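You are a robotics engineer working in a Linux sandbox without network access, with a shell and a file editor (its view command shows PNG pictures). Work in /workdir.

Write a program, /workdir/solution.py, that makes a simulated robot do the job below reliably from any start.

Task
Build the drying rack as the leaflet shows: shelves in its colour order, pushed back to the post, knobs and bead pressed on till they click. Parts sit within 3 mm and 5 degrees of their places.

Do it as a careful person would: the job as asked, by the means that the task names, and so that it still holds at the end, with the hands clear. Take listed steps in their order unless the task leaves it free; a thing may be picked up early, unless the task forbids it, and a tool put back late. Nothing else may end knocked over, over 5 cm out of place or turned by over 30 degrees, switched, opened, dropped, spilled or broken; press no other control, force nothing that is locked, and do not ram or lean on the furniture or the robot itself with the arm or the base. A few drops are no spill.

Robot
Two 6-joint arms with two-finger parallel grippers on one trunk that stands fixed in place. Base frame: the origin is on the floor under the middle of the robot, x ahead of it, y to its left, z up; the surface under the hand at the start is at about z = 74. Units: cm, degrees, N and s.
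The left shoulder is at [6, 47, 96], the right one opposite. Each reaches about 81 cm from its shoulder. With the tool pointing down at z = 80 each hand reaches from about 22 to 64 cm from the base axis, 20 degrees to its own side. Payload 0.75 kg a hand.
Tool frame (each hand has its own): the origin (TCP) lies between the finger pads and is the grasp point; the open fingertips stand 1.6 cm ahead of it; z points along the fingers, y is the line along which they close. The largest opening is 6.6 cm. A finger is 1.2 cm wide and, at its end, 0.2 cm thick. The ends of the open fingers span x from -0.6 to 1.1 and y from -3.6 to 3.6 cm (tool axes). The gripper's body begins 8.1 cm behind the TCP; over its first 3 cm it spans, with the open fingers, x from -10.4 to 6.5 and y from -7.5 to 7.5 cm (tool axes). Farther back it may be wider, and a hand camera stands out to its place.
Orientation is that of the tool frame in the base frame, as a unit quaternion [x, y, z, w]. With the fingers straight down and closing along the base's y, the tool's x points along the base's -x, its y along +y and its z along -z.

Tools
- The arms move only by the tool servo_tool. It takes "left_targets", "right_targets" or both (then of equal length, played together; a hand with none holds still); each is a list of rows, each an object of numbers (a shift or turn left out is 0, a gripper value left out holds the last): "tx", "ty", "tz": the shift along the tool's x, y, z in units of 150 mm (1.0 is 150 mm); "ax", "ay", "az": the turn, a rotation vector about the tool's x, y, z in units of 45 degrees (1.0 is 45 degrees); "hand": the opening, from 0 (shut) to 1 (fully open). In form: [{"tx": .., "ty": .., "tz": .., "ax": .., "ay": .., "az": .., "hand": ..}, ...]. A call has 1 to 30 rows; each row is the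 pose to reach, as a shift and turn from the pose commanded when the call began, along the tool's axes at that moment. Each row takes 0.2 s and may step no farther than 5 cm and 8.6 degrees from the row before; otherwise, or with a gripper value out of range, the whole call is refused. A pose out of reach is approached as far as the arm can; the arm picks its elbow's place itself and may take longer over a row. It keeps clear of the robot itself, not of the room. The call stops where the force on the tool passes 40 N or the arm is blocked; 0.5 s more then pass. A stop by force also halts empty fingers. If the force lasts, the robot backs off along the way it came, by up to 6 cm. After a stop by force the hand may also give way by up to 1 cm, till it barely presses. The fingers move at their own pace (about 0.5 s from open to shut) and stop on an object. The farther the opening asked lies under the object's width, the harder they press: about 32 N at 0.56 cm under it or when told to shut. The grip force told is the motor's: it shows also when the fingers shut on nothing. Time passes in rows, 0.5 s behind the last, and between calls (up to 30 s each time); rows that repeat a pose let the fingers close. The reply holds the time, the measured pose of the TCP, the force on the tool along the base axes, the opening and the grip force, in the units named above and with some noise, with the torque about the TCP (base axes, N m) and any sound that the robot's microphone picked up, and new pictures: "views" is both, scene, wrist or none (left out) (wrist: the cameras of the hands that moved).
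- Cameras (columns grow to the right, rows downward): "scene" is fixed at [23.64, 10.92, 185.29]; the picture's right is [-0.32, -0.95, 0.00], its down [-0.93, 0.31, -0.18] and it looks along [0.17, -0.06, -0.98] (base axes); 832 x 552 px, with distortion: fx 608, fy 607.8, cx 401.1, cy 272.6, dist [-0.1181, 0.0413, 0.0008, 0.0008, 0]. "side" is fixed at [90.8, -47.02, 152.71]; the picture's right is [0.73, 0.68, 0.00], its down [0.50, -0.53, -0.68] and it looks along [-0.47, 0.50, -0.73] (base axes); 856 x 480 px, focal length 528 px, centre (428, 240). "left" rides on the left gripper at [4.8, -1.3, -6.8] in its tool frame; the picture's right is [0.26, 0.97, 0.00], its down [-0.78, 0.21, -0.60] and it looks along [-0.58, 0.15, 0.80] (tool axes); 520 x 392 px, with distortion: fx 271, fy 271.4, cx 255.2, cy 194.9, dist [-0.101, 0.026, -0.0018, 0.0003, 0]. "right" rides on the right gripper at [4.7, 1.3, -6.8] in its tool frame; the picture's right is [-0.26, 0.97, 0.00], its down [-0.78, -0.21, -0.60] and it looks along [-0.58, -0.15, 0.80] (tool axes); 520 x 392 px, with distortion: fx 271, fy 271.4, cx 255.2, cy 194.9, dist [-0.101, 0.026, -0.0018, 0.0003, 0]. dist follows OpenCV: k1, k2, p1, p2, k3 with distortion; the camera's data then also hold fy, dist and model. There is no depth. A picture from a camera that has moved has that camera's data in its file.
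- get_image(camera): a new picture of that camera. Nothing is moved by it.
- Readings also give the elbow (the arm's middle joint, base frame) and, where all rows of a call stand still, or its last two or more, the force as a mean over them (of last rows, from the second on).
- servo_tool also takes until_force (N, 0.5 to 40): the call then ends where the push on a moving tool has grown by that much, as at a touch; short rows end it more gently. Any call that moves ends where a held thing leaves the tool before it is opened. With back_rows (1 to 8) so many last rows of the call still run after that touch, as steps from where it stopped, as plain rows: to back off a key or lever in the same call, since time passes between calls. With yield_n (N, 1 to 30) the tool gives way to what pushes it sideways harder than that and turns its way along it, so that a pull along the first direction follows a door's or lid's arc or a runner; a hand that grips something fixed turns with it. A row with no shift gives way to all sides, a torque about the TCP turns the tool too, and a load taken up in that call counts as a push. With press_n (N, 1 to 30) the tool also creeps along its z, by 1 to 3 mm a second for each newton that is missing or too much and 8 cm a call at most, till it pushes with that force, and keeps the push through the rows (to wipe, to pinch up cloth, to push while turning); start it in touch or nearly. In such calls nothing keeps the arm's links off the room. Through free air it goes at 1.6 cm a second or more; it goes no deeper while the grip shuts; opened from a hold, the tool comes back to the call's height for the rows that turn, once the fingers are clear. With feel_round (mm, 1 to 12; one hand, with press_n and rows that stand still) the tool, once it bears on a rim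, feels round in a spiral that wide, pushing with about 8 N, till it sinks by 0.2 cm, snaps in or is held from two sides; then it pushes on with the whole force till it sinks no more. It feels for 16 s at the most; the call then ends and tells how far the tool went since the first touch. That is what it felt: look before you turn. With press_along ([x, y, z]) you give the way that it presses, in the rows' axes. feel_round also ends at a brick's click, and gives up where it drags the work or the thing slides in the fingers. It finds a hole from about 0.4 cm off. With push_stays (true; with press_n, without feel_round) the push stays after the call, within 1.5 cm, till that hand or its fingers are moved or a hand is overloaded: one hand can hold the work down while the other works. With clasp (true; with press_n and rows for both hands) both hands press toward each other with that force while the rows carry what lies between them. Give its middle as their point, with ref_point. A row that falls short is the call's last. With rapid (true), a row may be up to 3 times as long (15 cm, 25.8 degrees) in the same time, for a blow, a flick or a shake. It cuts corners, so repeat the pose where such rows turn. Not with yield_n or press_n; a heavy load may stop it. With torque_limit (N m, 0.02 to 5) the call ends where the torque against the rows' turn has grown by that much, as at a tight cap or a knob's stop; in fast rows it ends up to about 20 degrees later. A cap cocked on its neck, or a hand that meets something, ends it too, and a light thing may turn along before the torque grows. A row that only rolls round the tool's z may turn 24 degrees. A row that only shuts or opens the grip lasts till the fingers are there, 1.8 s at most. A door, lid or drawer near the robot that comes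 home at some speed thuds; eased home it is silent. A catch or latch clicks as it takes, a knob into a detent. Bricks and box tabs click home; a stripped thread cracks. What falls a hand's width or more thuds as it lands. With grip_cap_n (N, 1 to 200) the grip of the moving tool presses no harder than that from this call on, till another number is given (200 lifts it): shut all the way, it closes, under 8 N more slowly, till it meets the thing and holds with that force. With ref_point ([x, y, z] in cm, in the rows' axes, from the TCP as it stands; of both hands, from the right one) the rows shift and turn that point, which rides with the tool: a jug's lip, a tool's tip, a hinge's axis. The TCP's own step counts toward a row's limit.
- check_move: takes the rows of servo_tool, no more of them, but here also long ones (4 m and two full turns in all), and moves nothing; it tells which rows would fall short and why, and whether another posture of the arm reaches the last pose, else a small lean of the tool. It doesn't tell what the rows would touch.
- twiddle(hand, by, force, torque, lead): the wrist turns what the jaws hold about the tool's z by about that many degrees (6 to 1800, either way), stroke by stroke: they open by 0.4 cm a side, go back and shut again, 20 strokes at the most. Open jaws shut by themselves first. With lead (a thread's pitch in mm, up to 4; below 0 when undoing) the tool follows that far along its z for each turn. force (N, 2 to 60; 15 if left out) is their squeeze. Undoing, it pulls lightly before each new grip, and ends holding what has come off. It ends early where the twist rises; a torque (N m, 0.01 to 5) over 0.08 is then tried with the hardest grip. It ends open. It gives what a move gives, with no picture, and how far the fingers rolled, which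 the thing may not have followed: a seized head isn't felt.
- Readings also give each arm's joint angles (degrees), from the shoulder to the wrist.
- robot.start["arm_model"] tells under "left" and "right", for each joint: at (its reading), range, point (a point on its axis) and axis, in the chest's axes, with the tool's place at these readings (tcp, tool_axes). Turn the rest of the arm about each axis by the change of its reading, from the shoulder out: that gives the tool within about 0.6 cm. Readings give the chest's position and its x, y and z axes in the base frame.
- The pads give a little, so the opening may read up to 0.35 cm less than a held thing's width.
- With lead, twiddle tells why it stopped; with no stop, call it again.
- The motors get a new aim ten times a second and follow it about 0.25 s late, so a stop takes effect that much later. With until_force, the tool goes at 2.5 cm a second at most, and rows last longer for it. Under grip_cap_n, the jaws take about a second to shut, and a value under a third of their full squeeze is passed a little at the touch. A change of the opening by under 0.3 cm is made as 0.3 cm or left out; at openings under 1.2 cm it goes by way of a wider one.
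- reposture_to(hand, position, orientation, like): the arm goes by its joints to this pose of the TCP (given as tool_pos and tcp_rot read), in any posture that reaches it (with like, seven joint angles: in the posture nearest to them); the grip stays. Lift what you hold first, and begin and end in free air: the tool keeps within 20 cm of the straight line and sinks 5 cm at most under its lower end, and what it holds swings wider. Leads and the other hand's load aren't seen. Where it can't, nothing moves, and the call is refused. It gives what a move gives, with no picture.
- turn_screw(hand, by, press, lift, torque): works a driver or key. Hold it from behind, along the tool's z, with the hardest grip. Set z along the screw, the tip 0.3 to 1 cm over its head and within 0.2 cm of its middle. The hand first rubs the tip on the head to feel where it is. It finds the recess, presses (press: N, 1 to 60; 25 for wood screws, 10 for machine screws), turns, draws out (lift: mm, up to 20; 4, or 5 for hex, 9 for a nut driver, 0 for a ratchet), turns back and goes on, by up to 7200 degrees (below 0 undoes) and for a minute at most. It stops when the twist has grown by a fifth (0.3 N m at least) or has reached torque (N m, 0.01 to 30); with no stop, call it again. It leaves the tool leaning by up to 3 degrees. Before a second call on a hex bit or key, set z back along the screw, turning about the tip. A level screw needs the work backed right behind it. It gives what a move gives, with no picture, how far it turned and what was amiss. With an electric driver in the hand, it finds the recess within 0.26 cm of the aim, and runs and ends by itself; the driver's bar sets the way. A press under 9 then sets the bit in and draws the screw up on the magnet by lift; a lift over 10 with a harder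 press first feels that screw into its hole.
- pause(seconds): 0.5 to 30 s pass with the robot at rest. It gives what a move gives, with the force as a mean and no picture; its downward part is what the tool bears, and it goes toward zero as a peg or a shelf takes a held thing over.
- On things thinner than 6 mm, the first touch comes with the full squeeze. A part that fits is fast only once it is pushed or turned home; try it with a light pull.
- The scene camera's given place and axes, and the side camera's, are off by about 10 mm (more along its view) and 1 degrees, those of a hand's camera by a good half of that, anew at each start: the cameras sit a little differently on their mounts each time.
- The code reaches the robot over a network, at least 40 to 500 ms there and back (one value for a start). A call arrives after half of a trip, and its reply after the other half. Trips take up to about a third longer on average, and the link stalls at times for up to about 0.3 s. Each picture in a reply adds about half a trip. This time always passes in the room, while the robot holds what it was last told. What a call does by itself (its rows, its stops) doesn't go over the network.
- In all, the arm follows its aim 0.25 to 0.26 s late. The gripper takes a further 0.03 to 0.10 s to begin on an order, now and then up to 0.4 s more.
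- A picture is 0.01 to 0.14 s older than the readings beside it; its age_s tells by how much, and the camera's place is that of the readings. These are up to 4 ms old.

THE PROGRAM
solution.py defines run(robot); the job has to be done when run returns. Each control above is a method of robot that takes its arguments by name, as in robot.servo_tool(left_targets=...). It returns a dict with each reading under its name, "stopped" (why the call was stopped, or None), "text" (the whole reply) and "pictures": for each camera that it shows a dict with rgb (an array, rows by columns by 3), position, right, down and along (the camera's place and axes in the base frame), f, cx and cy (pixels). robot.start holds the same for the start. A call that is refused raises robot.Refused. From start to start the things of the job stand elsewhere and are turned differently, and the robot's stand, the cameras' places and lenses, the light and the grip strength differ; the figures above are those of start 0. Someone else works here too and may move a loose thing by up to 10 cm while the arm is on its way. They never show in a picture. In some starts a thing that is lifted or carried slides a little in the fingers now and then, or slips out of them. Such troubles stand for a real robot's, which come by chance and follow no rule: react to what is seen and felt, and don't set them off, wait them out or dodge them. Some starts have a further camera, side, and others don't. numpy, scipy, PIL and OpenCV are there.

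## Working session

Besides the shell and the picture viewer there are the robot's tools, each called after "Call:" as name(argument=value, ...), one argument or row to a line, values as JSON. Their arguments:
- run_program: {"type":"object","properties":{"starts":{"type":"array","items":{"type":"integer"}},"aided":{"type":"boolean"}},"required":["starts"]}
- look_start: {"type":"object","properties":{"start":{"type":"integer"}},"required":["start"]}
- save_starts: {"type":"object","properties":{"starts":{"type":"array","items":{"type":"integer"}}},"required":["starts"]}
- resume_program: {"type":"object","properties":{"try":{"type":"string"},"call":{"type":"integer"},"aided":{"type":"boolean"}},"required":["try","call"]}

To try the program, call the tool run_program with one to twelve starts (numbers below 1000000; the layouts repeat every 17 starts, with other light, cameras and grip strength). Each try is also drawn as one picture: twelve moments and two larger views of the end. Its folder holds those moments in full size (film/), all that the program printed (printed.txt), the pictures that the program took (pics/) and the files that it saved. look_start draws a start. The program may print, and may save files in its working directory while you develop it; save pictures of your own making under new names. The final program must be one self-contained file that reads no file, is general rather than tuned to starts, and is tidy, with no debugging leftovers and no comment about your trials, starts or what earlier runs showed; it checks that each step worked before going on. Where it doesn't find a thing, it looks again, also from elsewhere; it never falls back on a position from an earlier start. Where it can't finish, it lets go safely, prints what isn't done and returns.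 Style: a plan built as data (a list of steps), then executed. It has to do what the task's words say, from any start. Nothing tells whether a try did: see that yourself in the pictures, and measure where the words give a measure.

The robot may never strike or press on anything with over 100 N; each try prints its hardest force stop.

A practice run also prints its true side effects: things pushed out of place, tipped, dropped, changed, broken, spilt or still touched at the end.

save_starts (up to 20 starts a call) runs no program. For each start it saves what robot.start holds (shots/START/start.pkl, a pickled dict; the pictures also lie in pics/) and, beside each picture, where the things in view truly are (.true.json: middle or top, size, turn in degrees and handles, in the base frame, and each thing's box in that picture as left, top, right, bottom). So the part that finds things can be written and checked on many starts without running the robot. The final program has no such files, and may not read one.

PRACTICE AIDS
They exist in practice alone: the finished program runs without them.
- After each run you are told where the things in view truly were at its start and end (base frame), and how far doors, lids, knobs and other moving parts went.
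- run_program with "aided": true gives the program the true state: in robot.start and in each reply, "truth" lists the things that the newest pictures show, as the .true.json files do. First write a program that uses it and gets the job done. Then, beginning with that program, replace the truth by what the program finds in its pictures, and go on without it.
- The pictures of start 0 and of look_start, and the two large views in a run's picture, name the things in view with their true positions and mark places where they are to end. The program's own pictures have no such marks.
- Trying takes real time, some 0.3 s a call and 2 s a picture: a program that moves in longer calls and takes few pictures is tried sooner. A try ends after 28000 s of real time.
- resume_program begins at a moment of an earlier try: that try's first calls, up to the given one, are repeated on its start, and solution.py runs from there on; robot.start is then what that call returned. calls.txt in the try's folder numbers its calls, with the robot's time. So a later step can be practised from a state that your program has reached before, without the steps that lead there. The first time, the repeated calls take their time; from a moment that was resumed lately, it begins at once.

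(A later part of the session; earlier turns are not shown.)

```bash
cd /workdir && cat src/d_view.py src/e_parts.py
```

```text
# ---------------------------------------------------------------- pictures


def camera_pose(picture):
    R = np.c_[picture["right"], picture["down"], picture["along"]]
    u, _, vt = np.linalg.svd(R)
    return pose(picture["position"], u @ vt)


def sample(image, uv):
    """Bilinear samples of an image at an array of pixel positions."""
    shape = uv.shape[:-1]
    uv = uv.reshape(shape[0], -1, 2).astype(np.float32)
    out = cv2.remap(image, uv, None, cv2.INTER_LINEAR, borderMode=cv2.BORDER_REPLICATE)
    return out.reshape(shape + image.shape[2:])


class View:
    """One picture: its lens, and how well lines at given places fit its edges."""

    BINS = 8

    def __init__(self, picture):
        self.rgb = np.asarray(picture["rgb"])
        self.size = np.array(self.rgb.shape[1::-1])
        self.focal = np.array([picture["f"], picture.get("fy", picture["f"])])
        self.middle = np.array([picture["cx"], picture["cy"]]) + PIXEL_ORIGIN
        self.dist = np.array(picture.get("dist", np.zeros(5)), float)
        image = cv2.GaussianBlur(self.rgb.astype(np.float32), (0, 0), 0.7)
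        self.image = image
        level = cv2.GaussianBlur(image.mean(2), (0, 0), 2.5)[..., None] + 25
        mix = np.array([[1, 1, 1], [2.4, -2.4, 0], [1.1, 1.1, -2.2]], np.float32) / 3
        colour = image @ mix.T
        self.slope = np.dstack([cv2.Scharr(colour, -1, 1, 0) / 32, cv2.Scharr(colour, -1, 0, 1) / 32])
        self.level = level[..., 0]
        self.maps = {}

    def project(self, P):
        """Pixels of points in the camera's frame."""
        k1, k2, p1, p2, k3 = self.dist
        z = np.maximum(P[..., 2], 0.05)
        x, y = P[..., 0] / z, P[..., 1] / z
        r2 = np.minimum(x * x + y * y, 4.0)
        k = 1 + r2 * (k1 + r2 * (k2 + r2 * k3))
        return np.stack([x * k + 2 * p1 * x * y + p2 * (r2 + 2 * x * x),
                         y * k + p1 * (r2 + 2 * y * y) + 2 * p2 * x * y], -1) * self.focal + self.middle

    def rays(self, uv):
        """Directions in the camera's frame of pixels, scaled to a depth of 1."""
        uv = np.asarray(uv, float)
        P = np.ones(uv.shape[:-1] + (3,))
        P[..., :2] = (uv - self.middle) / self.focal
        for _ in range(8):
            P[..., :2] += (uv - self.project(P)) / self.focal
        return P

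    def shows(self, P, border=3):
        uv = self.project(P)
        return (P[..., 2] > 1) & (uv > border).all(-1) & (uv < self.size - 1 - border).all(-1)

    def lines(self, P, tangents, pivot):
        """Pixels and normals of edge points, and how they move as their body is nudged about a pivot."""
        uv = self.project(P)
        D = np.stack([self.project(P + e * 1e-3) - uv for e in np.eye(3)], -1) * 1e3
        along = np.einsum("nij,nj->ni", D, tangents)
        normal = np.c_[-along[:, 1], along[:, 0]] / (np.linalg.norm(along, axis=1)[:, None] + 1e-9)
        J = np.concatenate([D, np.cross((P - pivot)[:, None], D)], 2)
        return uv, normal, J, np.linalg.norm(along, axis=1)

    def edge_map(self, blur):
        """For each direction, how near each pixel is to an edge that runs that way."""
        if blur not in self.maps:
            gx, gy = self.slope[..., :3], self.slope[..., 3:]
            xx, xy, yy = [np.einsum("ijk,ijk->ij", a, b) for a, b in ((gx, gx), (gx, gy), (gy, gy))]
            size = cv2.sqrt(xx + yy) / self.level
            size = size * size / (size * size + WEAK_EDGE ** 2 * 2)
            angle = cv2.phase(xx - yy, 2 * xy)
            grow = cv2.getStructuringElement(cv2.MORPH_ELLIPSE, (2 * blur - 1, 2 * blur - 1))
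            maps = []
            for k in range(self.BINS):
                m = size * np.maximum(np.cos(angle - np.float32(2 * np.pi * k / self.BINS)), 0) ** 2
                maps.append(cv2.GaussianBlur(cv2.dilate(m, grow), (0, 0), blur * 0.6))
            self.maps[blur] = np.array(maps)
        return self.maps[blur]

    def crossings(self, uv, normal, reach):
        """The edges met along each normal: their distances and strengths (0 to 1)."""
        steps = np.arange(-reach - 1, reach + 2)
        tangent = np.c_[normal[:, 1], -normal[:, 0]]
        grid = uv[:, None] + steps[None, :, None] * normal[:, None]
        slope = sum(sample(self.slope, grid + k * tangent[:, None]) for k in (-1.2, 0, 1.2)) / 3
        across = np.linalg.norm(slope[..., :3] * normal[:, None, :1] + slope[..., 3:] * normal[:, None, 1:], axis=2)
        along = np.linalg.norm(slope[..., :3] * tangent[:, None, :1] + slope[..., 3:] * tangent[:, None, 1:], axis=2)
        a, b, c = across[:, :-2], across[:, 1:-1], across[:, 2:]
        peak = (b > a) & (b >= c)
        place = steps[1:-1] + np.where(peak, 0.5 * (a - c) / np.minimum(a - 2 * b + c, -1e-6), 0)
        size = np.maximum(b - 1.5 * along[:, 1:-1], 0) / sample(self.level, grid[:, 1:-1])
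        strength = np.where(peak, size ** 2 / (size ** 2 + WEAK_EDGE ** 2), 0)
        best = np.argsort(-strength, axis=1)[:, :5]
        return np.take_along_axis(place, best, 1), np.take_along_axis(strength, best, 1)


PIXEL_ORIGIN = 0.0
WEAK_EDGE = 0.016


def visible_edges(view, shape, T, screens, spacing=4.0, limit=600):
    """The edge points of a shape at pose T (camera frame) that nothing hides, thinned out evenly.

    screens lists (shape, pose in the camera's frame, margin) of what may stand before it.
    """
    eye = inv(T)[:3, 3]
    points, tangents = shape.outline(eye)
    P = apply(T, points)
    index = np.flatnonzero(view.shows(P))
    if len(index):
        pixels = np.linalg.norm(view.project(P[index] + tangents[index] @ T[:3, :3].T * EDGE_STEP)
                                - view.project(P[index]), axis=1)
        run = np.cumsum(pixels)
        spacing = max(min(spacing, run[-1] / 40), 1.0, run[-1] / (limit * 2.2))
        index = index[np.diff(np.floor(run / spacing), prepend=-1) > 0]
        index = index[~shape.hides(eye, points[index], -0.025)]
    for other, place, margin in screens:
        if len(index):
            back = inv(place)
            index = index[~other.hides(back[:3, 3], apply(back, P[index]), margin)]
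    return points[index], tangents[index], index


@dataclass
class Match:
    """A shape fitted to a picture."""
    pose: np.ndarray
    information: np.ndarray
    support: float
    points: np.ndarray
    cost: float


def refine(view, points, tangents, T, prior, weight, widths):
    """Pull edge points onto the picture's edges; weight is the inverse covariance about the prior pose."""
    for width in widths:
        uv, normal, J, _ = view.lines(apply(T, points), tangents @ T[:3, :3].T, T[:3, 3])
        J = np.einsum("ni,nij->nj", normal, J)
        place, strength = view.crossings(uv, normal, int(2.5 * width + 1.5))
        start, d = offset(prior, T), np.zeros(6)
        noise = (0.3 ** 2 + 0.2 * width ** 2) * max(1.0, len(points) / 25)
        for _ in range(4):
            near = strength * np.exp(-0.5 * ((place - (J @ d)[:, None]) / width) ** 2)
            share = near / (near.sum(1, keepdims=True) + 0.25)
            H = (J * share.sum(1)[:, None]).T @ J / noise
            d = np.linalg.solve(H + weight, J.T @ (share * place).sum(1) / noise - weight @ start)
        T = nudge(T, d)
    d = offset(prior, T)
    return Match(T, H, float(near.max(1).mean()), apply(T, points), float(d @ weight @ d))


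def fit_shape(view, shape, prior, cov, screens=(), tries=5):
    """The pose of a shape in the camera's frame that fits the picture best, near a prior pose."""
    points, tangents, _ = visible_edges(view, shape, prior, screens)
    if len(points) < 12:
        return None
    weight = np.linalg.inv(cov)
    starts = search_poses(view, points, tangents, prior, cov, tries)
    found = [refine(view, points, tangents, T, prior, weight, (2.5, 1.6, 1.0)) for T in starts]
    best = max(found, key=lambda m: m.support - 0.004 * m.cost)
    points, tangents, _ = visible_edges(view, shape, best.pose, screens, 3.0)
    if len(points) < 12:
        return None
    return refine(view, points, tangents, best.pose, prior, weight, (1.2, 0.8, 0.8))


def search_poses(view, points, tangents, prior, cov, keep):
    """A random search, ever narrower, for poses whose edges lie on the picture's."""
    rng = np.random.default_rng(1)
    pick = np.linspace(0, len(points) - 1, min(len(points), 130)).astype(int)
    P, tangents = apply(prior, points[pick]), tangents[pick] @ prior[:3, :3].T
    uv, normal, J, _ = view.lines(P, tangents, prior[:3, 3])
    root = np.linalg.cholesky(cov)
    _, spread, modes = np.linalg.svd(np.einsum("ni,nij->nj", normal, J) @ root / np.sqrt(len(P)), full_matrices=False)
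    if spread[0] < 1.2:
        return [prior]
    modes = root @ modes.T
    bins = np.round(np.arctan2(normal[:, 1], normal[:, 0]) / np.pi * view.BINS).astype(int) % view.BINS
    J = (J @ modes).reshape(-1, 6).astype(np.float32)

    def score(z, blur):
        at = uv + (z.astype(np.float32) @ J.T).reshape(len(z), -1, 2)
        u, v = np.clip(np.round(at), 0, view.size - 1).astype(int).transpose(2, 0, 1)
        return view.edge_map(blur)[bins, v, u].mean(1) - 0.004 * (z * z).sum(1)

    def best_apart(z, value, count, apart):
        chosen = []
        for i in np.argsort(-value)[:400]:
            if len(chosen) < count and all(norm((z[i] - c) * spread) > apart for c in chosen):
                chosen.append(z[i])
        return np.array(chosen)

    count = int(np.clip(60 * np.prod(np.maximum(spread / 2.5, 1)), 300, 9000))
    z = rng.normal(size=(count, 6)) * np.where(spread > 1, 1.3, 0)
    for blur, count, step in ((4, 4 * keep, 2.2), (2, 2 * keep, 1.0)) if spread[0] > 4 else ((2, 2 * keep, 1.0),):
        z = best_apart(z, score(z, blur), count, blur * 0.8)
        for _ in range(3):
            near = z[:, None] + rng.normal(size=(len(z), 30, 6)) * np.minimum(step / spread, 0.6)
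            near[:, 0] = z
            z = near[np.arange(len(z)), score(near.reshape(-1, 6), blur).reshape(len(z), -1).argmax(1)]
    return [prior] + [nudge(prior, modes @ c) for c in best_apart(z, score(z, 2), keep, 1.5)]


def find_mount(hand, shots):
    """Where a hand's camera truly sits, from its fingers in pictures given as (view, opening)."""
    nominal = inv(CAMERA_MOUNT[hand])
    lever = np.eye(6)
    lever[:3, 3:] = -skew(nominal[:3, 3])
    cov = lever @ np.diag([0.5, 0.5, 0.6] + [0.35 * DEG] * 3) ** 2 @ lever.T
    weight = np.linalg.inv(cov)
    sets = []
    for view, opening in shots:
        points = np.concatenate([FINGERS[w].points + EY * w * opening / 2 for w in (-1, 1)])
        tangents = np.concatenate([FINGERS[w].tangents for w in (-1, 1)])
        keep = view.shows(apply(nominal, points), 12)
        sets.append((view, points[keep], tangents[keep]))
    view, points, tangents = sets[0]
    starts = search_poses(view, points, tangents, nominal, cov, 10)
    found = [refine(view, points, tangents, T, nominal, weight, (3, 2, 1.2, 0.8)) for T in starts]

    def worth(m):
        uv, normal, _, _ = view.lines(apply(m.pose, points), tangents @ m.pose[:3, :3].T, m.pose[:3, 3])
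        sides = [sample(view.image, (uv + k * normal)[None])[0].max(1) for k in (-3, 3)]
        return m.support - 0.004 * m.cost - np.mean(np.minimum(*sides) > 80)

    best = max(found, key=worth)
    T = best.pose
    for _ in range(2):
        total, pull = weight.copy(), weight @ offset(T, nominal)
        for view, points, tangents in sets:
            m = refine(view, points, tangents, T, T, weight, (1.5, 0.8, 0.8))
            total += m.information
            pull += (m.information + weight) @ offset(T, m.pose)
        T = nudge(T, np.linalg.solve(total, pull))
    return inv(T), best.support
# ------------------------------------------------------------------ the kit
# The rack's frame is that of its base: x to the right, y to the back, z up from the base's top.

TABLE = 74.0
BOARD, BOARD_HALF = 0.6, (15.0, 16.5)
BASE = (8.8, 7.6, 2.0)
SLOT_X, SLOT_Y, POST_Y = 6.1, -0.8, 5.63
TENON, PANEL_TOP, EAR_HOLE, EAR_TOP = 1.6, 15.0, 18.2, 19.9
PLATE = 0.43
RAILS = [1.28 + 3.5 * level for level in range(4)]
POST = (0.595, 15.0)
POST_DEPTH = 1.8
ROD_HEAD, ROD_LENGTH, ROD_TIP = 1.7, 14.7, 1.0
SHELF_HALF, SHELF_HIGH, TONGUE_END, PEG_Y, PEG_TOP = 5.75, 0.82, -10.32, -8.84, 1.77
KNOB = (1.05, 0.9)
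BEAD = (1.1, 1.0)


@dataclass
class Grip:
    """The tool's pose in a thing's frame, the width between the fingers, and how much it is disliked."""
    tool: np.ndarray
    width: float
    cost: float


@dataclass
class Kind:
    """What is known of a sort of thing; turns are the ways in which it is like itself."""
    shape: Shape
    boxes: Boxes
    grips: list = ()
    turns: list = (np.eye(4),)
    rests: list = (np.eye(4),)


def grips(point, across, way, width, tilts, cost=0.0, flips=(1, -1)):
    """Pinches whose fingertips reach a point along a way, tilted about the line between them."""
    found = []
    for tilt in tilts:
        tip = np.array(point, float) - np.multiply(way, 0.49 * abs(math.sin(tilt * DEG)))
        for flip in flips:
            tool = frame(tip, rot(np.multiply(across, tilt * DEG)) @ way, np.multiply(across, flip))
            found.append(Grip(tool @ shift(-0.38, 0, -TIP), width, cost + (tilt / 45) ** 2))
    return found


SPINS = [turn(EZ, a * DEG) for a in range(0, 360, 15)]
LYING = turn(EX, 90 * DEG)
UPSIDE_DOWN = turn(EX, np.pi)


def base_kind():
    x, y, high = BASE
    a, b, front, back = SLOT_X - 0.483, SLOT_X + 0.483, SLOT_Y - 3.04, SLOT_Y + 3.04
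    spans = [(-x, x, -y, front, -high, 0), (-x, x, back, y, -high, 0), (-a, a, front, back, -high, 0),
             (b, x, front, back, -high, 0), (-x, -b, front, back, -high, 0)]
    shape = Shape([box(*s) for s in spans], rims=[((0, POST_Y, 0), EZ, 0.615)])
    walls = [g for side in (-1, 1)
             for g in grips((side * (b + x) / 2, SLOT_Y, -0.85), EX, -EZ, x - b, range(-45, 46, 15))]
    return Kind(shape, Boxes.of((-x, x, -y, y, -high, 0)), walls, rests=[shift(z=high)])


def panel_kind(inward):
    """A side panel whose rails lie toward +x (inward 1) or -x."""
    t, face = PLATE, inward * (PLATE + 0.8)
    ear = Solid([(a * (t - c), b * (1.6 - c), z) for a in (-1, 1) for b in (-1, 1)
                 for c, z in ((0, PANEL_TOP), (0, EAR_TOP - 0.2), (0.18, EAR_TOP))])
    rails = [Solid([(x, y, top - down) for x in (inward * t, face)
                    for y, down in ((-5.5, 0.7), (-5.5, 0.3), (-4.85, 0), (5.5, 0), (5.5, 0.7))]) for top in RAILS]
    plate, tenon = (-t, t, -5.5, 5.5, 0, PANEL_TOP), (-t, t, -2.98, 2.98, -TENON, 0)
    foot = Solid([(a * (t - c), b * (2.98 - c), z) for a in (-1, 1) for b in (-1, 1)
                  for c, z in ((0, 0), (0, 0.2 - TENON), (0.18, -TENON))])
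    shape = Shape([box(*plate), foot, ear] + rails, rims=[((x, 0, EAR_HOLE), EX, 0.58) for x in (-t, t)])
    boxes = Boxes.of(plate, tenon, (-t, t, -1.6, 1.6, PANEL_TOP, EAR_TOP),
                     *[(inward * t, face, -5.5, 5.5, top - 0.7, top) for top in RAILS])
    return Kind(shape, boxes, grips((0, 0, EAR_HOLE - 1.9), EX, -EZ, 2 * t, range(-50, 51, 10)),
                rests=[shift(z=t) @ turn(EY, -inward * 90 * DEG)])


def post_kind():
    r, length = POST
    pinches = [g for deep, cost in ((2.4, 0.0), (1.2, 0.5))
               for g in grips((0, 0, length - deep), EX, -EZ, 2 * r, range(0, 57, 8), cost)]
    return Kind(Shape([drum(r, 0, length, bevel=0.1)]), Boxes.of((-r, r, -r, r, 0, length)), pinches, SPINS,
                [shift(z=r) @ LYING])


def yoke_kind():
    a, b, h = SLOT_X - 0.5, SLOT_X + 0.5, PLATE
    spans = [(-8, 8, -2.6, -1.64, -h, h), (-8, 8, 1.64, 2.6, -h, h), (-a, a, -1.64, 1.64, -h, h),
             (b, 8, -1.64, 1.64, -h, h), (-8, -b, -1.64, 1.64, -h, h)]
    pinches = [g for x, cost in ((0, 0.0), (4.0, 0.8))
               for g in grips((x, 0, -h - 0.25), EY, -EZ, 5.2, range(-40, 41, 10), cost)]
    return Kind(Shape([box(*s) for s in spans]), Boxes.of((-8, 8, -2.6, 2.6, -h, h)), pinches,
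                [np.eye(4), turn(EZ, np.pi), UPSIDE_DOWN, turn(EY, np.pi)], [shift(z=h)])


def rod_kind():
    """The rod lies along z, with the underside of its head at the origin."""
    shape = Shape([drum(1.095, -ROD_HEAD, 0, bevel=0.2), drum(0.495, 0, ROD_LENGTH - ROD_TIP),
                   drum(0.376, ROD_LENGTH - ROD_TIP, ROD_LENGTH, bevel=0.1)])
    boxes = Boxes.of((-1, 1, -1, 1, -ROD_HEAD, 0), (-0.47, 0.47, -0.47, 0.47, 0, ROD_LENGTH))
    return Kind(shape, boxes, grips((0, -0.7, -0.85), EX, -EY, 2.11, range(-50, 11, 10), flips=(1,)), SPINS,
                [shift(z=1.1) @ turn(EX, 92.5 * DEG)])


def shelf_kind():
    w, l, h = 5.555, SHELF_HALF, SHELF_HIGH
    inner = l - 0.94
    back = Solid([(a * (w - dx), l - dy, z) for a in (-1, 1) for z in (0, h)
                  for dx, dy in ((0, 0.94), (0, 0.475), (0.41, 0))])
    outline = [(1.69, -l)] + [(0.94 + 0.75 * math.cos(a), TONGUE_END + 0.75 - 0.75 * math.sin(a))
                              for a in np.arange(4) * np.pi / 6]
    solids = [box(-w, w, -l, -inner, 0, h), back, box(-w, 0.97 - w, -inner, inner, 0, h),
              box(w - 0.97, w, -inner, inner, 0, h), drum(0.39, h, PEG_TOP, 0, PEG_Y),
              Solid([(a * x, y, z) for x, y in outline for a in (-1, 1) for z in (0, h)])]
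    solids += [box(k * 1.71 - 0.54, k * 1.71 + 0.54, -inner, inner, 0, 0.33) for k in range(-2, 3)]
    boxes = Boxes.of((-w, w, -l, l, 0, h), (-1.69, 1.69, TONGUE_END, -l, 0, h),
                     (-0.39, 0.39, PEG_Y - 0.39, PEG_Y + 0.39, h, PEG_TOP))
    pinches = [g for y, cost in ((-8.8, 0.0), (-7.5, 0.1))
               for g in grips((0, y, 0.12), EX, -EZ, 3.38, (-16, -8, 0, 4, 8, 12, 16, 24, 32), cost)]
    return Kind(Shape(solids), boxes, pinches)


def knob_kind():
    """The knob stands along z with its hole below."""
    r, h = KNOB
    pinches = (grips((0, 0, 0.4 - h), EX, -EZ, 2 * r, (0, 10, 20, 30, 40, 48))
               + grips((0, 0, h - 0.4), EX, EZ, 2 * r, (40, 50)))
    return Kind(Shape([drum(r, -h, h, bevel=0.2)]), Boxes.of((-r, r, -r, r, -h, h)), pinches, SPINS,
                [shift(z=h), shift(z=r) @ LYING, shift(z=h) @ UPSIDE_DOWN])


def bead_kind():
    """The bead's hole opens toward -z."""
    r, h = BEAD
    return Kind(Shape([drum(r, -h, h, bevel=0.2)], rims=[((0, 0, -h), EZ, 0.5)]), Boxes.of((-r, r, -r, r, -h, h)),
                grips((0, -0.42, 0.1), EX, -EY, 2 * r, (-45, 0, 20, 30, 38, 45)), SPINS,
                [shift(z=r) @ LYING, shift(z=h), shift(z=h) @ UPSIDE_DOWN])


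def board_kind(side):
    """A board that the kit is laid out on, with the holders of its parts."""
    (w, l), x = BOARD_HALF, -12.5 * side
    span = (-w, w, -l, l, 0, BOARD)
    holders = [(x - 1.6, x + 1.6, 5.2, 14.8, 0, 2.2)] + {
        1: [(10, 13, 5, 8, 0, 2.0), (-0.5, 0.5, 11.3, 14.9, 0, 2.0), (6.5, 7.5, 11.3, 14.9, 0, 2.0)],
        -1: [(-5.2, -4.2, 10.4, 15.2, 0, 1.5), (0.2, 1.2, 10.4, 15.2, 0, 1.5), (-12.4, -10.6, 4.8, 7.4, 0, 0.95)]}[side]
    return Kind(Shape([box(*span)]), Boxes.of(span, *holders))


COLOURS = ("blue", "green", "yellow", "red")
BOARDS = ("left board", "right board")
SHELF_KIND, KNOB_KIND = shelf_kind(), knob_kind()
KINDS = {"base": base_kind(), "left panel": panel_kind(1), "right panel": panel_kind(-1), "post": post_kind(),
         "yoke": yoke_kind(), "rod": rod_kind(), "bead": bead_kind(),
         "left board": board_kind(1), "right board": board_kind(-1),
         **{c + " shelf": SHELF_KIND for c in COLOURS}, **{c + " knob": KNOB_KIND for c in COLOURS}}
```

```bash
cd /workdir && cat src/f_belief.py src/g_space.py src/h_arms.py
```

```text
# ------------------------------------------------------------ what is where


def spread(cm, degrees):
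    """Covariance of a pose from its standard deviations, each one number or three."""
    return np.diag(np.r_[np.ones(3) * cm, np.ones(3) * degrees * DEG] ** 2)


def twice(R):
    return np.kron(np.eye(2), R)


def lever(arm):
    """How the nudge of a frame shows at a point that rides with it, so far from its origin."""
    L = np.eye(6)
    L[:3, 3:] = -skew(arm)
    return L


class Belief:
    """A Kalman filter over the errors of both arms and the poses of cameras and things.

    Each camera and thing is a frame whose pose is kept relative to its parent: the room (None),
    a hand or another thing.
    """

    JOINT_ERRORS = np.array([1.0, 1.3, 1.5, 1.8, 2.0, 1.8, 0.4]) * DEG
    BUILD_ERRORS = np.r_[[0.1] * 3, [0.3 * DEG] * 2, [0.2] * 3]
    DRIFT = np.r_[[0.06] * 3, [0.17 * DEG] * 3]

    def __init__(self):
        self.cov = np.zeros((0, 0))
        self.slots, self.local, self.parent, self.errors, self.joints, self.seen_from = {}, {}, {}, {}, {}, {}
        for hand in SIDE:
            sigma = np.r_[self.JOINT_ERRORS, self.BUILD_ERRORS, self.DRIFT]
            self.errors[hand] = np.zeros(len(sigma))
            self.reserve(hand, np.diag(sigma ** 2))

    def reserve(self, name, cov):
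        if name not in self.slots:
            self.slots[name] = slice(len(self.cov), len(self.cov) + len(cov))
            self.cov = np.pad(self.cov, (0, len(cov)))
        slot = self.slots[name]
        self.cov[slot], self.cov[:, slot] = 0, 0
        self.cov[slot, slot] = cov

    def put(self, name, T, cov, parent=None):
        self.reserve(name, cov)
        self.local[name], self.parent[name] = T, parent
        self.seen_from[name] = {}

    def loosen(self, name, cov):
        """Allow for the thing having moved; cov is along its parent's axes."""
        self.cov[self.slots[name], self.slots[name]] += cov

    def fade(self, slot, kept, cov):
        """Let passing errors, whose covariance in the long run is cov, keep only a share of what they were."""
        self.cov[slot] *= kept
        self.cov[:, slot] *= kept
        self.cov[slot, slot] += cov * (1 - kept * kept)

    def arm_moved(self, hand, q):
        """Take new joint readings; what the model of the errors leaves out fades with the way gone."""
        if hand in self.joints:
            kept = math.exp(-(norm((q - self.joints[hand]) * [1.5, 1.5, 1, 0.6, 0.8, 0.5]) / 0.9))
            stop = self.slots[hand].stop
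            self.errors[hand][-6:] *= kept
            self.fade(slice(stop - 6, stop), kept, np.diag(self.DRIFT ** 2))
        self.joints[hand] = q

    def likeness(self, name, camera, cov):
        """The frame in which a camera sees a thing: a little off, by cov, and much alike from one place."""
        key, eye = name + " to the " + camera, self.pose(camera, name)[:3, 3]
        places = self.seen_from.setdefault(name, {})
        if camera not in places:
            self.put(key, np.eye(4), cov, name)
        kept = math.exp(-4 * norm(eye - places.get(camera, eye)) / norm(eye))
        self.fade(self.slots[key], kept, cov)
        self.local[key], places[camera] = blend(np.eye(4), self.local[key], kept), eye
        return key

    def error_terms(self, hand, q):
        """How the errors turn the joints, and how the rest of them nudge the tool."""
        by_joint = np.c_[np.eye(6), np.eye(6)[2] * (math.sin(q[1] + q[2]) * 2 - 1.5)]
        T, rest = forward(hand, q), np.zeros((6, 14))
        rest[:3, :3], rest[3:, 3:5], rest[:3, 5:8], rest[:, 8:] = T[:3, :3], T[:3, :2], np.eye(3), np.eye(6)
        return by_joint, rest

    def reading_for(self, hand, T, near):
        """The joint readings at which the tool truly is at T, or None if it cannot get there."""
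        by_joint, rest = self.error_terms(hand, near)
        errors = self.errors[hand]
        q = inverse(hand, nudge(T, -rest @ errors[7:]), near)
        return None if q is None else q - by_joint @ errors[:7]

    def world(self, name):
        """The pose of a frame in the room, and its change with each number of the filter."""
        J = np.zeros((6, len(self.cov)))
        if name is None:
            return np.eye(4), J
        if name in SIDE:
            by_joint, rest = self.error_terms(name, self.joints[name])
            q = self.joints[name] + by_joint @ self.errors[name][:7]
            J[:, self.slots[name]] = np.c_[jacobian(name, q) @ by_joint, rest]
            return nudge(forward(name, q), rest @ self.errors[name][7:]), J
        P, J = self.world(self.parent[name])
        T = P @ self.local[name]
        J = lever(T[:3, 3] - P[:3, 3]) @ J
        J[:, self.slots[name]] += twice(P[:3, :3])
        return T, J

    def relative(self, origin, name):
        (A, JA), (B, JB) = self.world(origin), self.world(name)
        return inv(A) @ B, twice(A[:3, :3].T) @ (JB - lever(B[:3, 3] - A[:3, 3]) @ JA)

    def pose(self, name, origin=None):
        return self.relative(origin, name)[0]

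    def doubt(self, name, origin=None):
        J = self.relative(origin, name)[1]
        return J @ self.cov @ J.T

    def attach(self, name, parent):
        """From now on the thing rides with another parent."""
        T, J = self.relative(parent, name)
        self.cov[self.slots[name]] = J @ self.cov
        self.cov[:, self.slots[name]] = self.cov @ J.T
        self.local[name], self.parent[name] = T, parent

    def learn(self, origin, name, information, pull):
        """Take a measurement of a relative pose: pull is its information times its offset from the belief."""
        J = self.relative(origin, name)[1]
        link = J @ self.cov
        gain = link.T @ np.linalg.inv(np.eye(6) + information @ link @ J.T)
        self.cov -= gain @ information @ link
        self.cov = (self.cov + self.cov.T) / 2
        change = gain @ pull
        for key, slot in self.slots.items():
            if key in SIDE:
                self.errors[key] += change[slot]
            else:
                self.local[key] = nudge(self.local[key], change[slot])

    def assume(self, origin, name, T, cov):
        """Take it that the thing lies at T, as nearly as cov tells."""
        information = np.linalg.inv(cov)
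        self.learn(origin, name, information, information @ offset(self.pose(name, origin), T))

    def rides(self, name, other):
        """Whether the frame is the other one or rides with it."""
        return name == other or (name in self.parent and self.rides(self.parent[name], other))

    def holder(self, name):
        """The hand that the thing rides with, if any."""
        return next((hand for hand in SIDE if self.rides(name, hand)), None)
# ------------------------------------------------------- room for the arms

PLATFORM = 83.6
FURNITURE = Boxes.join([Boxes.of((18, 110, -90, 90, 60, TABLE)),
                        Boxes.of((-40, 18, -75, 75, 60, PLATFORM), margin=0.5),
                        Boxes.of((-22, -8, -6, 6, 83, 190), margin=1.0)])
POSTURE_LOW = np.array([-120, -70, 22, -168, 10, -171]) * DEG
POSTURE_HIGH = np.array([120, 67, 168, 168, 120, 171]) * DEG
SAFE_GAP = 2.0


def postures_for(hand, poses):
    """Joint angles for tool poses, and whether they keep well within the joints' ranges."""
    q, reached = solve(hand, np.asarray(poses))
    return q, reached & ((q > POSTURE_LOW) & (q < POSTURE_HIGH)).all(-1)


def posture(hand, T):
    q, good = postures_for(hand, T)
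    return q if good else None


def line_postures(hand, poses):
    """The postures for lines of tool poses, and whether each can be had, following on those before it."""
    q, good = postures_for(hand, poses)
    good[..., 1:] &= np.abs(np.diff(q, axis=-2)).max(-1) < 2.0
    return q, np.logical_and.accumulate(good, -1)


def strain(q):
    """How awkward postures are: nearly stretched, near a limit or with the wrist nearly straight."""
    slack = np.minimum(q - POSTURE_LOW, POSTURE_HIGH - q) / (np.array([20, 12, 28, 60, 25, 15]) * DEG)
    return np.maximum(1 - slack, 0) ** 2 @ [1, 1, 3, 1, 2, 1.5] + 0.15 * q[..., 3] ** 2


def arm_boxes(hand, q, opening):
    T = forward(hand, q)
    return Boxes.join([finger_boxes(opening).at(T), HAND_BODY.at(T), link_boxes(hand, [q])])


class Space:
    """What one arm has to keep clear of.

    The fingers may touch the things in touch; load is what rides with the tool, as boxes in its frame.
    """

    def __init__(self, hand, opening, obstacles, touch=(), load=None):
        self.hand, self.fingers, self.load = hand, finger_boxes(opening), load
        self.obstacles = Boxes.join(obstacles)
        self.all = Boxes.join([self.obstacles, *touch])

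    def rooms(self, postures):
        """For each posture, how much room is left to the fingers, the hand's body, the links and the load."""
        poses = forward(self.hand, np.array(postures))
        sets = [(self.fingers.at(poses), self.obstacles), (HAND_BODY.at(poses), self.all),
                (link_boxes(self.hand, postures), self.all)]
        if self.load is not None:
            sets.append((self.load.at(poses), self.all))
        return np.array([boxes.room(others).reshape(len(poses), -1).min(1) for boxes, others in sets])

    def room(self, postures):
        return self.rooms(postures).min(0)

    def route(self, start, goal):
        """Postures from start to goal, such that the straight joint moves between them are clear."""
        rng = np.random.default_rng(0)
        nodes = [start, goal] + [q for end in (start, goal) for q in self.ways_out(end)]
        ends = self.room([start, goal]) - 0.15
        for least, gain, more in ((SAFE_GAP, 0.12, 0), (SAFE_GAP, 0.12, 25), (1.4, 0.05, 25), (0.8, 0, 40)):
            for _ in range(more):
                q = start + (goal - start) * rng.uniform() + rng.normal(size=6) * [0.4, 0.3, 0.3, 0.3, 0.3, 0.5]
                nodes.append(np.clip(q - [0, 0.3, 0, 0, 0, 0], POSTURE_LOW, POSTURE_HIGH))
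            free = nodes[:2] + [q for q, room in zip(nodes[2:], self.room(nodes[2:])) if room >= least]

            def clear(i, j):
                size = joint_way(free[i], free[j])
                t = np.linspace(0, 1, int(size / 2.0) + 3)
                need = np.full(len(t), least)
                for node, way in ((i, t), (j, 1 - t)):
                    if node < 2:
                        need = np.minimum(need, ends[node] + gain * size * way)
                return (self.room(free[i] + t[:, None] * (free[j] - free[i])) >= need).all()

            path = shortest_path(joint_way(np.array(free)[:, None], np.array(free)) + 8, clear)
            if path:
                return [free[i] for i in path]
        return None

    def ways_out(self, q):
        """Postures above, behind and nearer to the shoulder than the given one."""
        T = forward(self.hand, q)
        inward, back = unit((shoulder(self.hand) - T[:3, 3]) * [1, 1, 0]), -T[:3, 2]
        steps = [EZ * 4, EZ * 10, EZ * 18 + inward * 5, back * 3, back * 7, back * 4 + EZ * 3, inward * 8 + EZ * 3,
                 inward * 3 + EZ * 4, inward * 16 + EZ * 12]
        found, good = postures_for(self.hand, moved(T, steps))
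        raised = [np.clip(q + np.array([0, -a, a * b, 0, a * (1 - b), 0]) * DEG, POSTURE_LOW, POSTURE_HIGH)
                  for a, b in ((6, 0), (18, 0), (40, 0.4))]
        return list(found[good]) + raised


def joint_way(a, b):
    """About how far the hand goes between two postures."""
    return np.linalg.norm((a - b) * [50, 50, 42, 22, 24, 15], axis=-1)


def shortest_path(lengths, clear=lambda i, j: True):
    """The shortest chain of nodes from the first to the second whose links are clear, tested as needed."""
    lengths, tested = np.array(lengths, float), set()
    while True:
        far, before = dijkstra(lengths, indices=0, return_predecessors=True)
        if not np.isfinite(far[1]):
            return None
        path = [1]
        while path[0]:
            path.insert(0, before[path[0]])
        for i, j in zip(path, path[1:]):
            if (i, j) not in tested:
                tested.add((i, j))
                if not clear(i, j):
                    lengths[i, j] = lengths[j, i] = np.inf
                    break
        else:
            return path
# ------------------------------------------------------------ moving the arms

STIFFNESS = np.array([130.0, 210.0, 220.0, 80.0, 120.0, 20.0]) * 100
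PLAY = np.array([0.11, 1.05, 0.33, 0.12, 0.14, 0.14]) * DEG
JITTER = np.array([0.06, 0.08, 0.12, 0.11, 0.14, 0.14]) * DEG
LOCK = 1.4 * DEG
FINGERTIP = np.array([0.38, 0, TIP])


class Trouble(Exception):
    """A step did not go as it should; it may be tried again."""


class Lead:
    """How far one arm's command is ahead of its joints.

    Friction holds a joint until the command leads it by its play. Lead and play are learnt from each free move.
    """

    def __init__(self):
        self.now, self.play = np.zeros(6), PLAY.copy()
        self.cov = np.zeros((6, 2, 2))
        self.cov[:, 1, 1] = (0.2 * PLAY) ** 2
        self.forget()

    def forget(self):
        self.now = np.zeros(6)
        self.cov[:, 0, 0], self.cov[:, 0, 1], self.cov[:, 1, 0] = (0.7 * DEG) ** 2, 0, 0

    def commands(self, q, targets, take_up):
        """The commands that take the joints through the targets, and the way each joint goes last."""
        lead, way, commands = np.clip(self.now, -1.4 * self.play, 1.4 * self.play), np.zeros(6), []
        if all(abs(target[1] - q[1]) < 0.012 * DEG for target in targets):
            lead[1] = np.clip(lead[1], -0.3 * DEG, 0.3 * DEG)
        for target in targets:
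            moves = np.abs(target - q) > 0.012 * DEG
            way = np.where(moves, np.sign(target - q), way)
            before, lead = lead, np.where(moves, way * self.play, lead)
            if take_up and abs(lead[1] - before[1]) > 0.8 * DEG:
                commands.append(q + before + 0.85 * (lead - before))
            q = np.where(moves, target, q)
            commands.append(q + lead)
        return commands, way

    def learn(self, way, travel):
        self.cov[:, 0, 0] += (0.02 * DEG) ** 2 + (0.008 * norm(travel)) ** 2
        self.cov[:, 1, 1] += (min(0.1 * norm(travel), 0.12) * PLAY) ** 2
        for j in np.flatnonzero(way):
            row = np.array([1.0, -way[j]])
            error = way[j] * self.play[j] - self.now[j]
            variance = row @ self.cov[j] @ row + JITTER[j] ** 2 * (1 + 20 * norm(travel))
            gain = self.cov[j] @ row / max(variance, error ** 2 / 6)
            change = gain * error
            self.cov[j] -= np.outer(gain, row @ self.cov[j])
            self.now[j] += change[0]
            self.play[j] = np.clip(self.play[j] + change[1], 0.5 * PLAY[j], 1.6 * PLAY[j])


class Arms:
    """Both arms, told where the tool is truly to be."""

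    def __init__(self, robot, belief):
        self.robot, self.belief = robot, belief
        self.lead = {hand: Lead() for hand in SIDE}
        self.opening = {}
        self.read(robot.start)

    def read(self, reply):
        self.reply = reply
        for hand in SIDE:
            self.read_tool(hand, tool_of(reply, hand), joints_of(reply, hand))
            self.opening[hand] = reply[hand + "_grip_width"]
        return reply

    def read_tool(self, hand, T, rough):
        q = inverse(hand, T, rough)
        q = rough if q is None or np.abs(q - rough).max() > 1.5 * DEG else q
        if hand in self.belief.joints:
            self.lead[hand].now -= q - self.belief.joints[hand]
        self.belief.arm_moved(hand, q)

    def tool(self, hand):
        return self.belief.pose(hand)

    def posture(self, hand):
        q = inverse(hand, self.tool(hand), self.belief.joints[hand])
        return self.belief.joints[hand] if q is None else q

    def play(self, targets, openings=None, free=True, hold=1):
        """Take the joints of one or both arms through target readings in one call, then hold for some rows."""
        arguments, rapid, ways = {}, False, {}
        before = dict(self.belief.joints)
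        for hand, path in targets.items():
            lead = self.lead[hand]
            commands, ways[hand] = lead.commands(before[hand], path, len(targets) == 1 and len(path) < 14)
            commands += commands[-1:] * hold
            poses = [forward(hand, q) for q in [before[hand] + lead.now] + commands]
            rapid |= any(cm > 4.9 or angle > 8.4 * DEG for cm, angle in map(gap, poses, poses[1:]))
            steps = [inv(poses[0]) @ T for T in poses[1:]]
            rows = [dict(zip(("tx", "ty", "tz", "ax", "ay", "az"), map(float, np.r_[D[:3, 3] / 15, w / (45 * DEG)])))
                    for D, w in zip(steps, unwrapped_turns(steps))]
            if openings and openings.get(hand) is not None:
                rows[0]["hand"] = float(np.clip(openings[hand] / OPEN, 0, 1))
            arguments[hand + "_targets"] = rows
            lead.now = commands[-1] - before[hand]
        if rapid:
            arguments["rapid"] = True
        try:
            reply = self.read(self.robot.servo_tool(**arguments))
        except self.robot.Refused as refusal:
            for hand in targets:
                self.lead[hand].forget()
            raise Trouble("the move was refused: %s" % refusal) from refusal
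        for hand in targets:
            if reply["stopped"] or any(key.startswith(hand) and "reach" in key for key in reply):
                self.lead[hand].forget()
            elif free:
                self.lead[hand].learn(ways[hand], np.abs(self.belief.joints[hand] - before[hand]))
        if reply["stopped"]:
            raise Trouble("the move was stopped: " + str(reply["stopped"]))
        return reply

    def reading(self, hand, T, near):
        q = self.belief.reading_for(hand, T, near)
        if q is None or (q < JOINT_LOW).any() or (q > JOINT_HIGH).any():
            raise Trouble("out of the %s arm's reach" % hand)
        return q

    def readings(self, hand, poses, point=None, axis=None):
        """The joint readings for tool poses.

        If only a point of the tool has to be exact, or an axis through it, the tool rather leans
        a little than stir the stiff shoulder.
        """
        found = [self.belief.joints[hand]]
        for T in poses:
            found.append(self.reading(hand, T, found[-1]))
        turns = [found[0][1] - q[1] for q in found[1:]]
        if point is not None and np.abs(turns).max() < LOCK:
            weights = np.eye(6)
            weights[3:, 3:] = 4 * np.eye(3) if axis is None else 8 * np.eye(3) - 7 * np.outer(axis, axis)
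            for q, T, back in zip(found[1:], poses, turns):
                J = weights @ lever(T[:3, :3] @ point) @ jacobian(hand, q)
                q += np.insert(np.linalg.lstsq(np.delete(J, 1, 1), -J[:, 1] * back, rcond=None)[0], 1, back)
        return found[1:]

    def follow(self, hand, postures, opening=None, pace=1.0):
        """Go through postures by straight joint moves, easing into and out of each."""
        path = []
        for a, b in zip(postures, postures[1:]):
            poses = forward(hand, np.linspace(a, b, 7))
            cm, angle = 6 * np.max(list(map(gap, poses, poses[1:])), axis=0)
            count = int(max(cm / 5.0, angle / (11 * DEG), np.abs(b - a).max() / (12 * DEG)) / pace) + 2
            t = np.arange(1, count + 1) / count
            path += [a + (b - a) * k for k in t - 0.08 * np.sin(2 * np.pi * t)]
        path = [self.reading(hand, forward(hand, q), q) for q in path]
        self.run(hand, path, opening, hold=2)

    def run(self, hand, path, opening=None, free=True, hold=1):
        """Play target readings, in as many calls as they need."""
        parts = np.array_split(np.array(path), (len(path) - 1) // 27 + 1)
        for k, part in enumerate(parts):
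            last = k == len(parts) - 1
            self.play({hand: list(part)}, {hand: opening}, free and last, hold * last)

    def line(self, hand, goal, step=2.0, opening=None, free=True, point=None):
        """Take the tool straight to a pose, so many cm a row."""
        start = self.tool(hand)
        cm, angle = gap(start, goal)
        count = int(max(cm / step, angle / (6 * DEG))) + 1
        poses = [blend(start, goal, (k + 1) / count) for k in range(count)]
        self.run(hand, self.readings(hand, poses, point), opening, free)

    def miss(self, hand, goal, point):
        """How far a point that rides with the tool is from where it would be at the goal."""
        return apply(goal, point) - apply(self.tool(hand), point)

    def settle(self, hand, goal, point, way, within, tries=3):
        """Correct the tool in free air until a point that rides with it lies on a line along a way."""
        for _ in range(tries):
            miss = self.miss(hand, goal, point)
            if norm(miss - 0.75 * way * (way @ miss)) < within:
                break
            self.line(hand, moved(goal, way * min(0.1, max(0.0, -way @ miss))), point=point)

    @staticmethod
    def strained(hand, q, point, force):
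        """How far the joints' aims have to lead for a point of the tool to press with a force."""
        arm = forward(hand, q)[:3, :3] @ np.asarray(point, float)
        return jacobian(hand, q).T @ np.r_[force, np.cross(arm, force)] / STIFFNESS

    def grip(self, hand, opening):
        """Open or shut the fingers, and tell where they have stopped."""
        row = {"hand": float(np.clip(opening / OPEN, 0, 1))}
        self.read(self.robot.servo_tool(**{hand + "_targets": [row]}))
        return self.opening[hand]


def unwrapped_turns(steps):
    """Rotation vectors of the steps, each as near as may be to the one before."""
    last = np.zeros(3)
    for D in steps:
        w = rotvec(D[:3, :3])
        other = w * (1 - 2 * np.pi / max(norm(w), 1e-9))
        last = w if norm(w - last) <= norm(other - last) else other
        yield last
```

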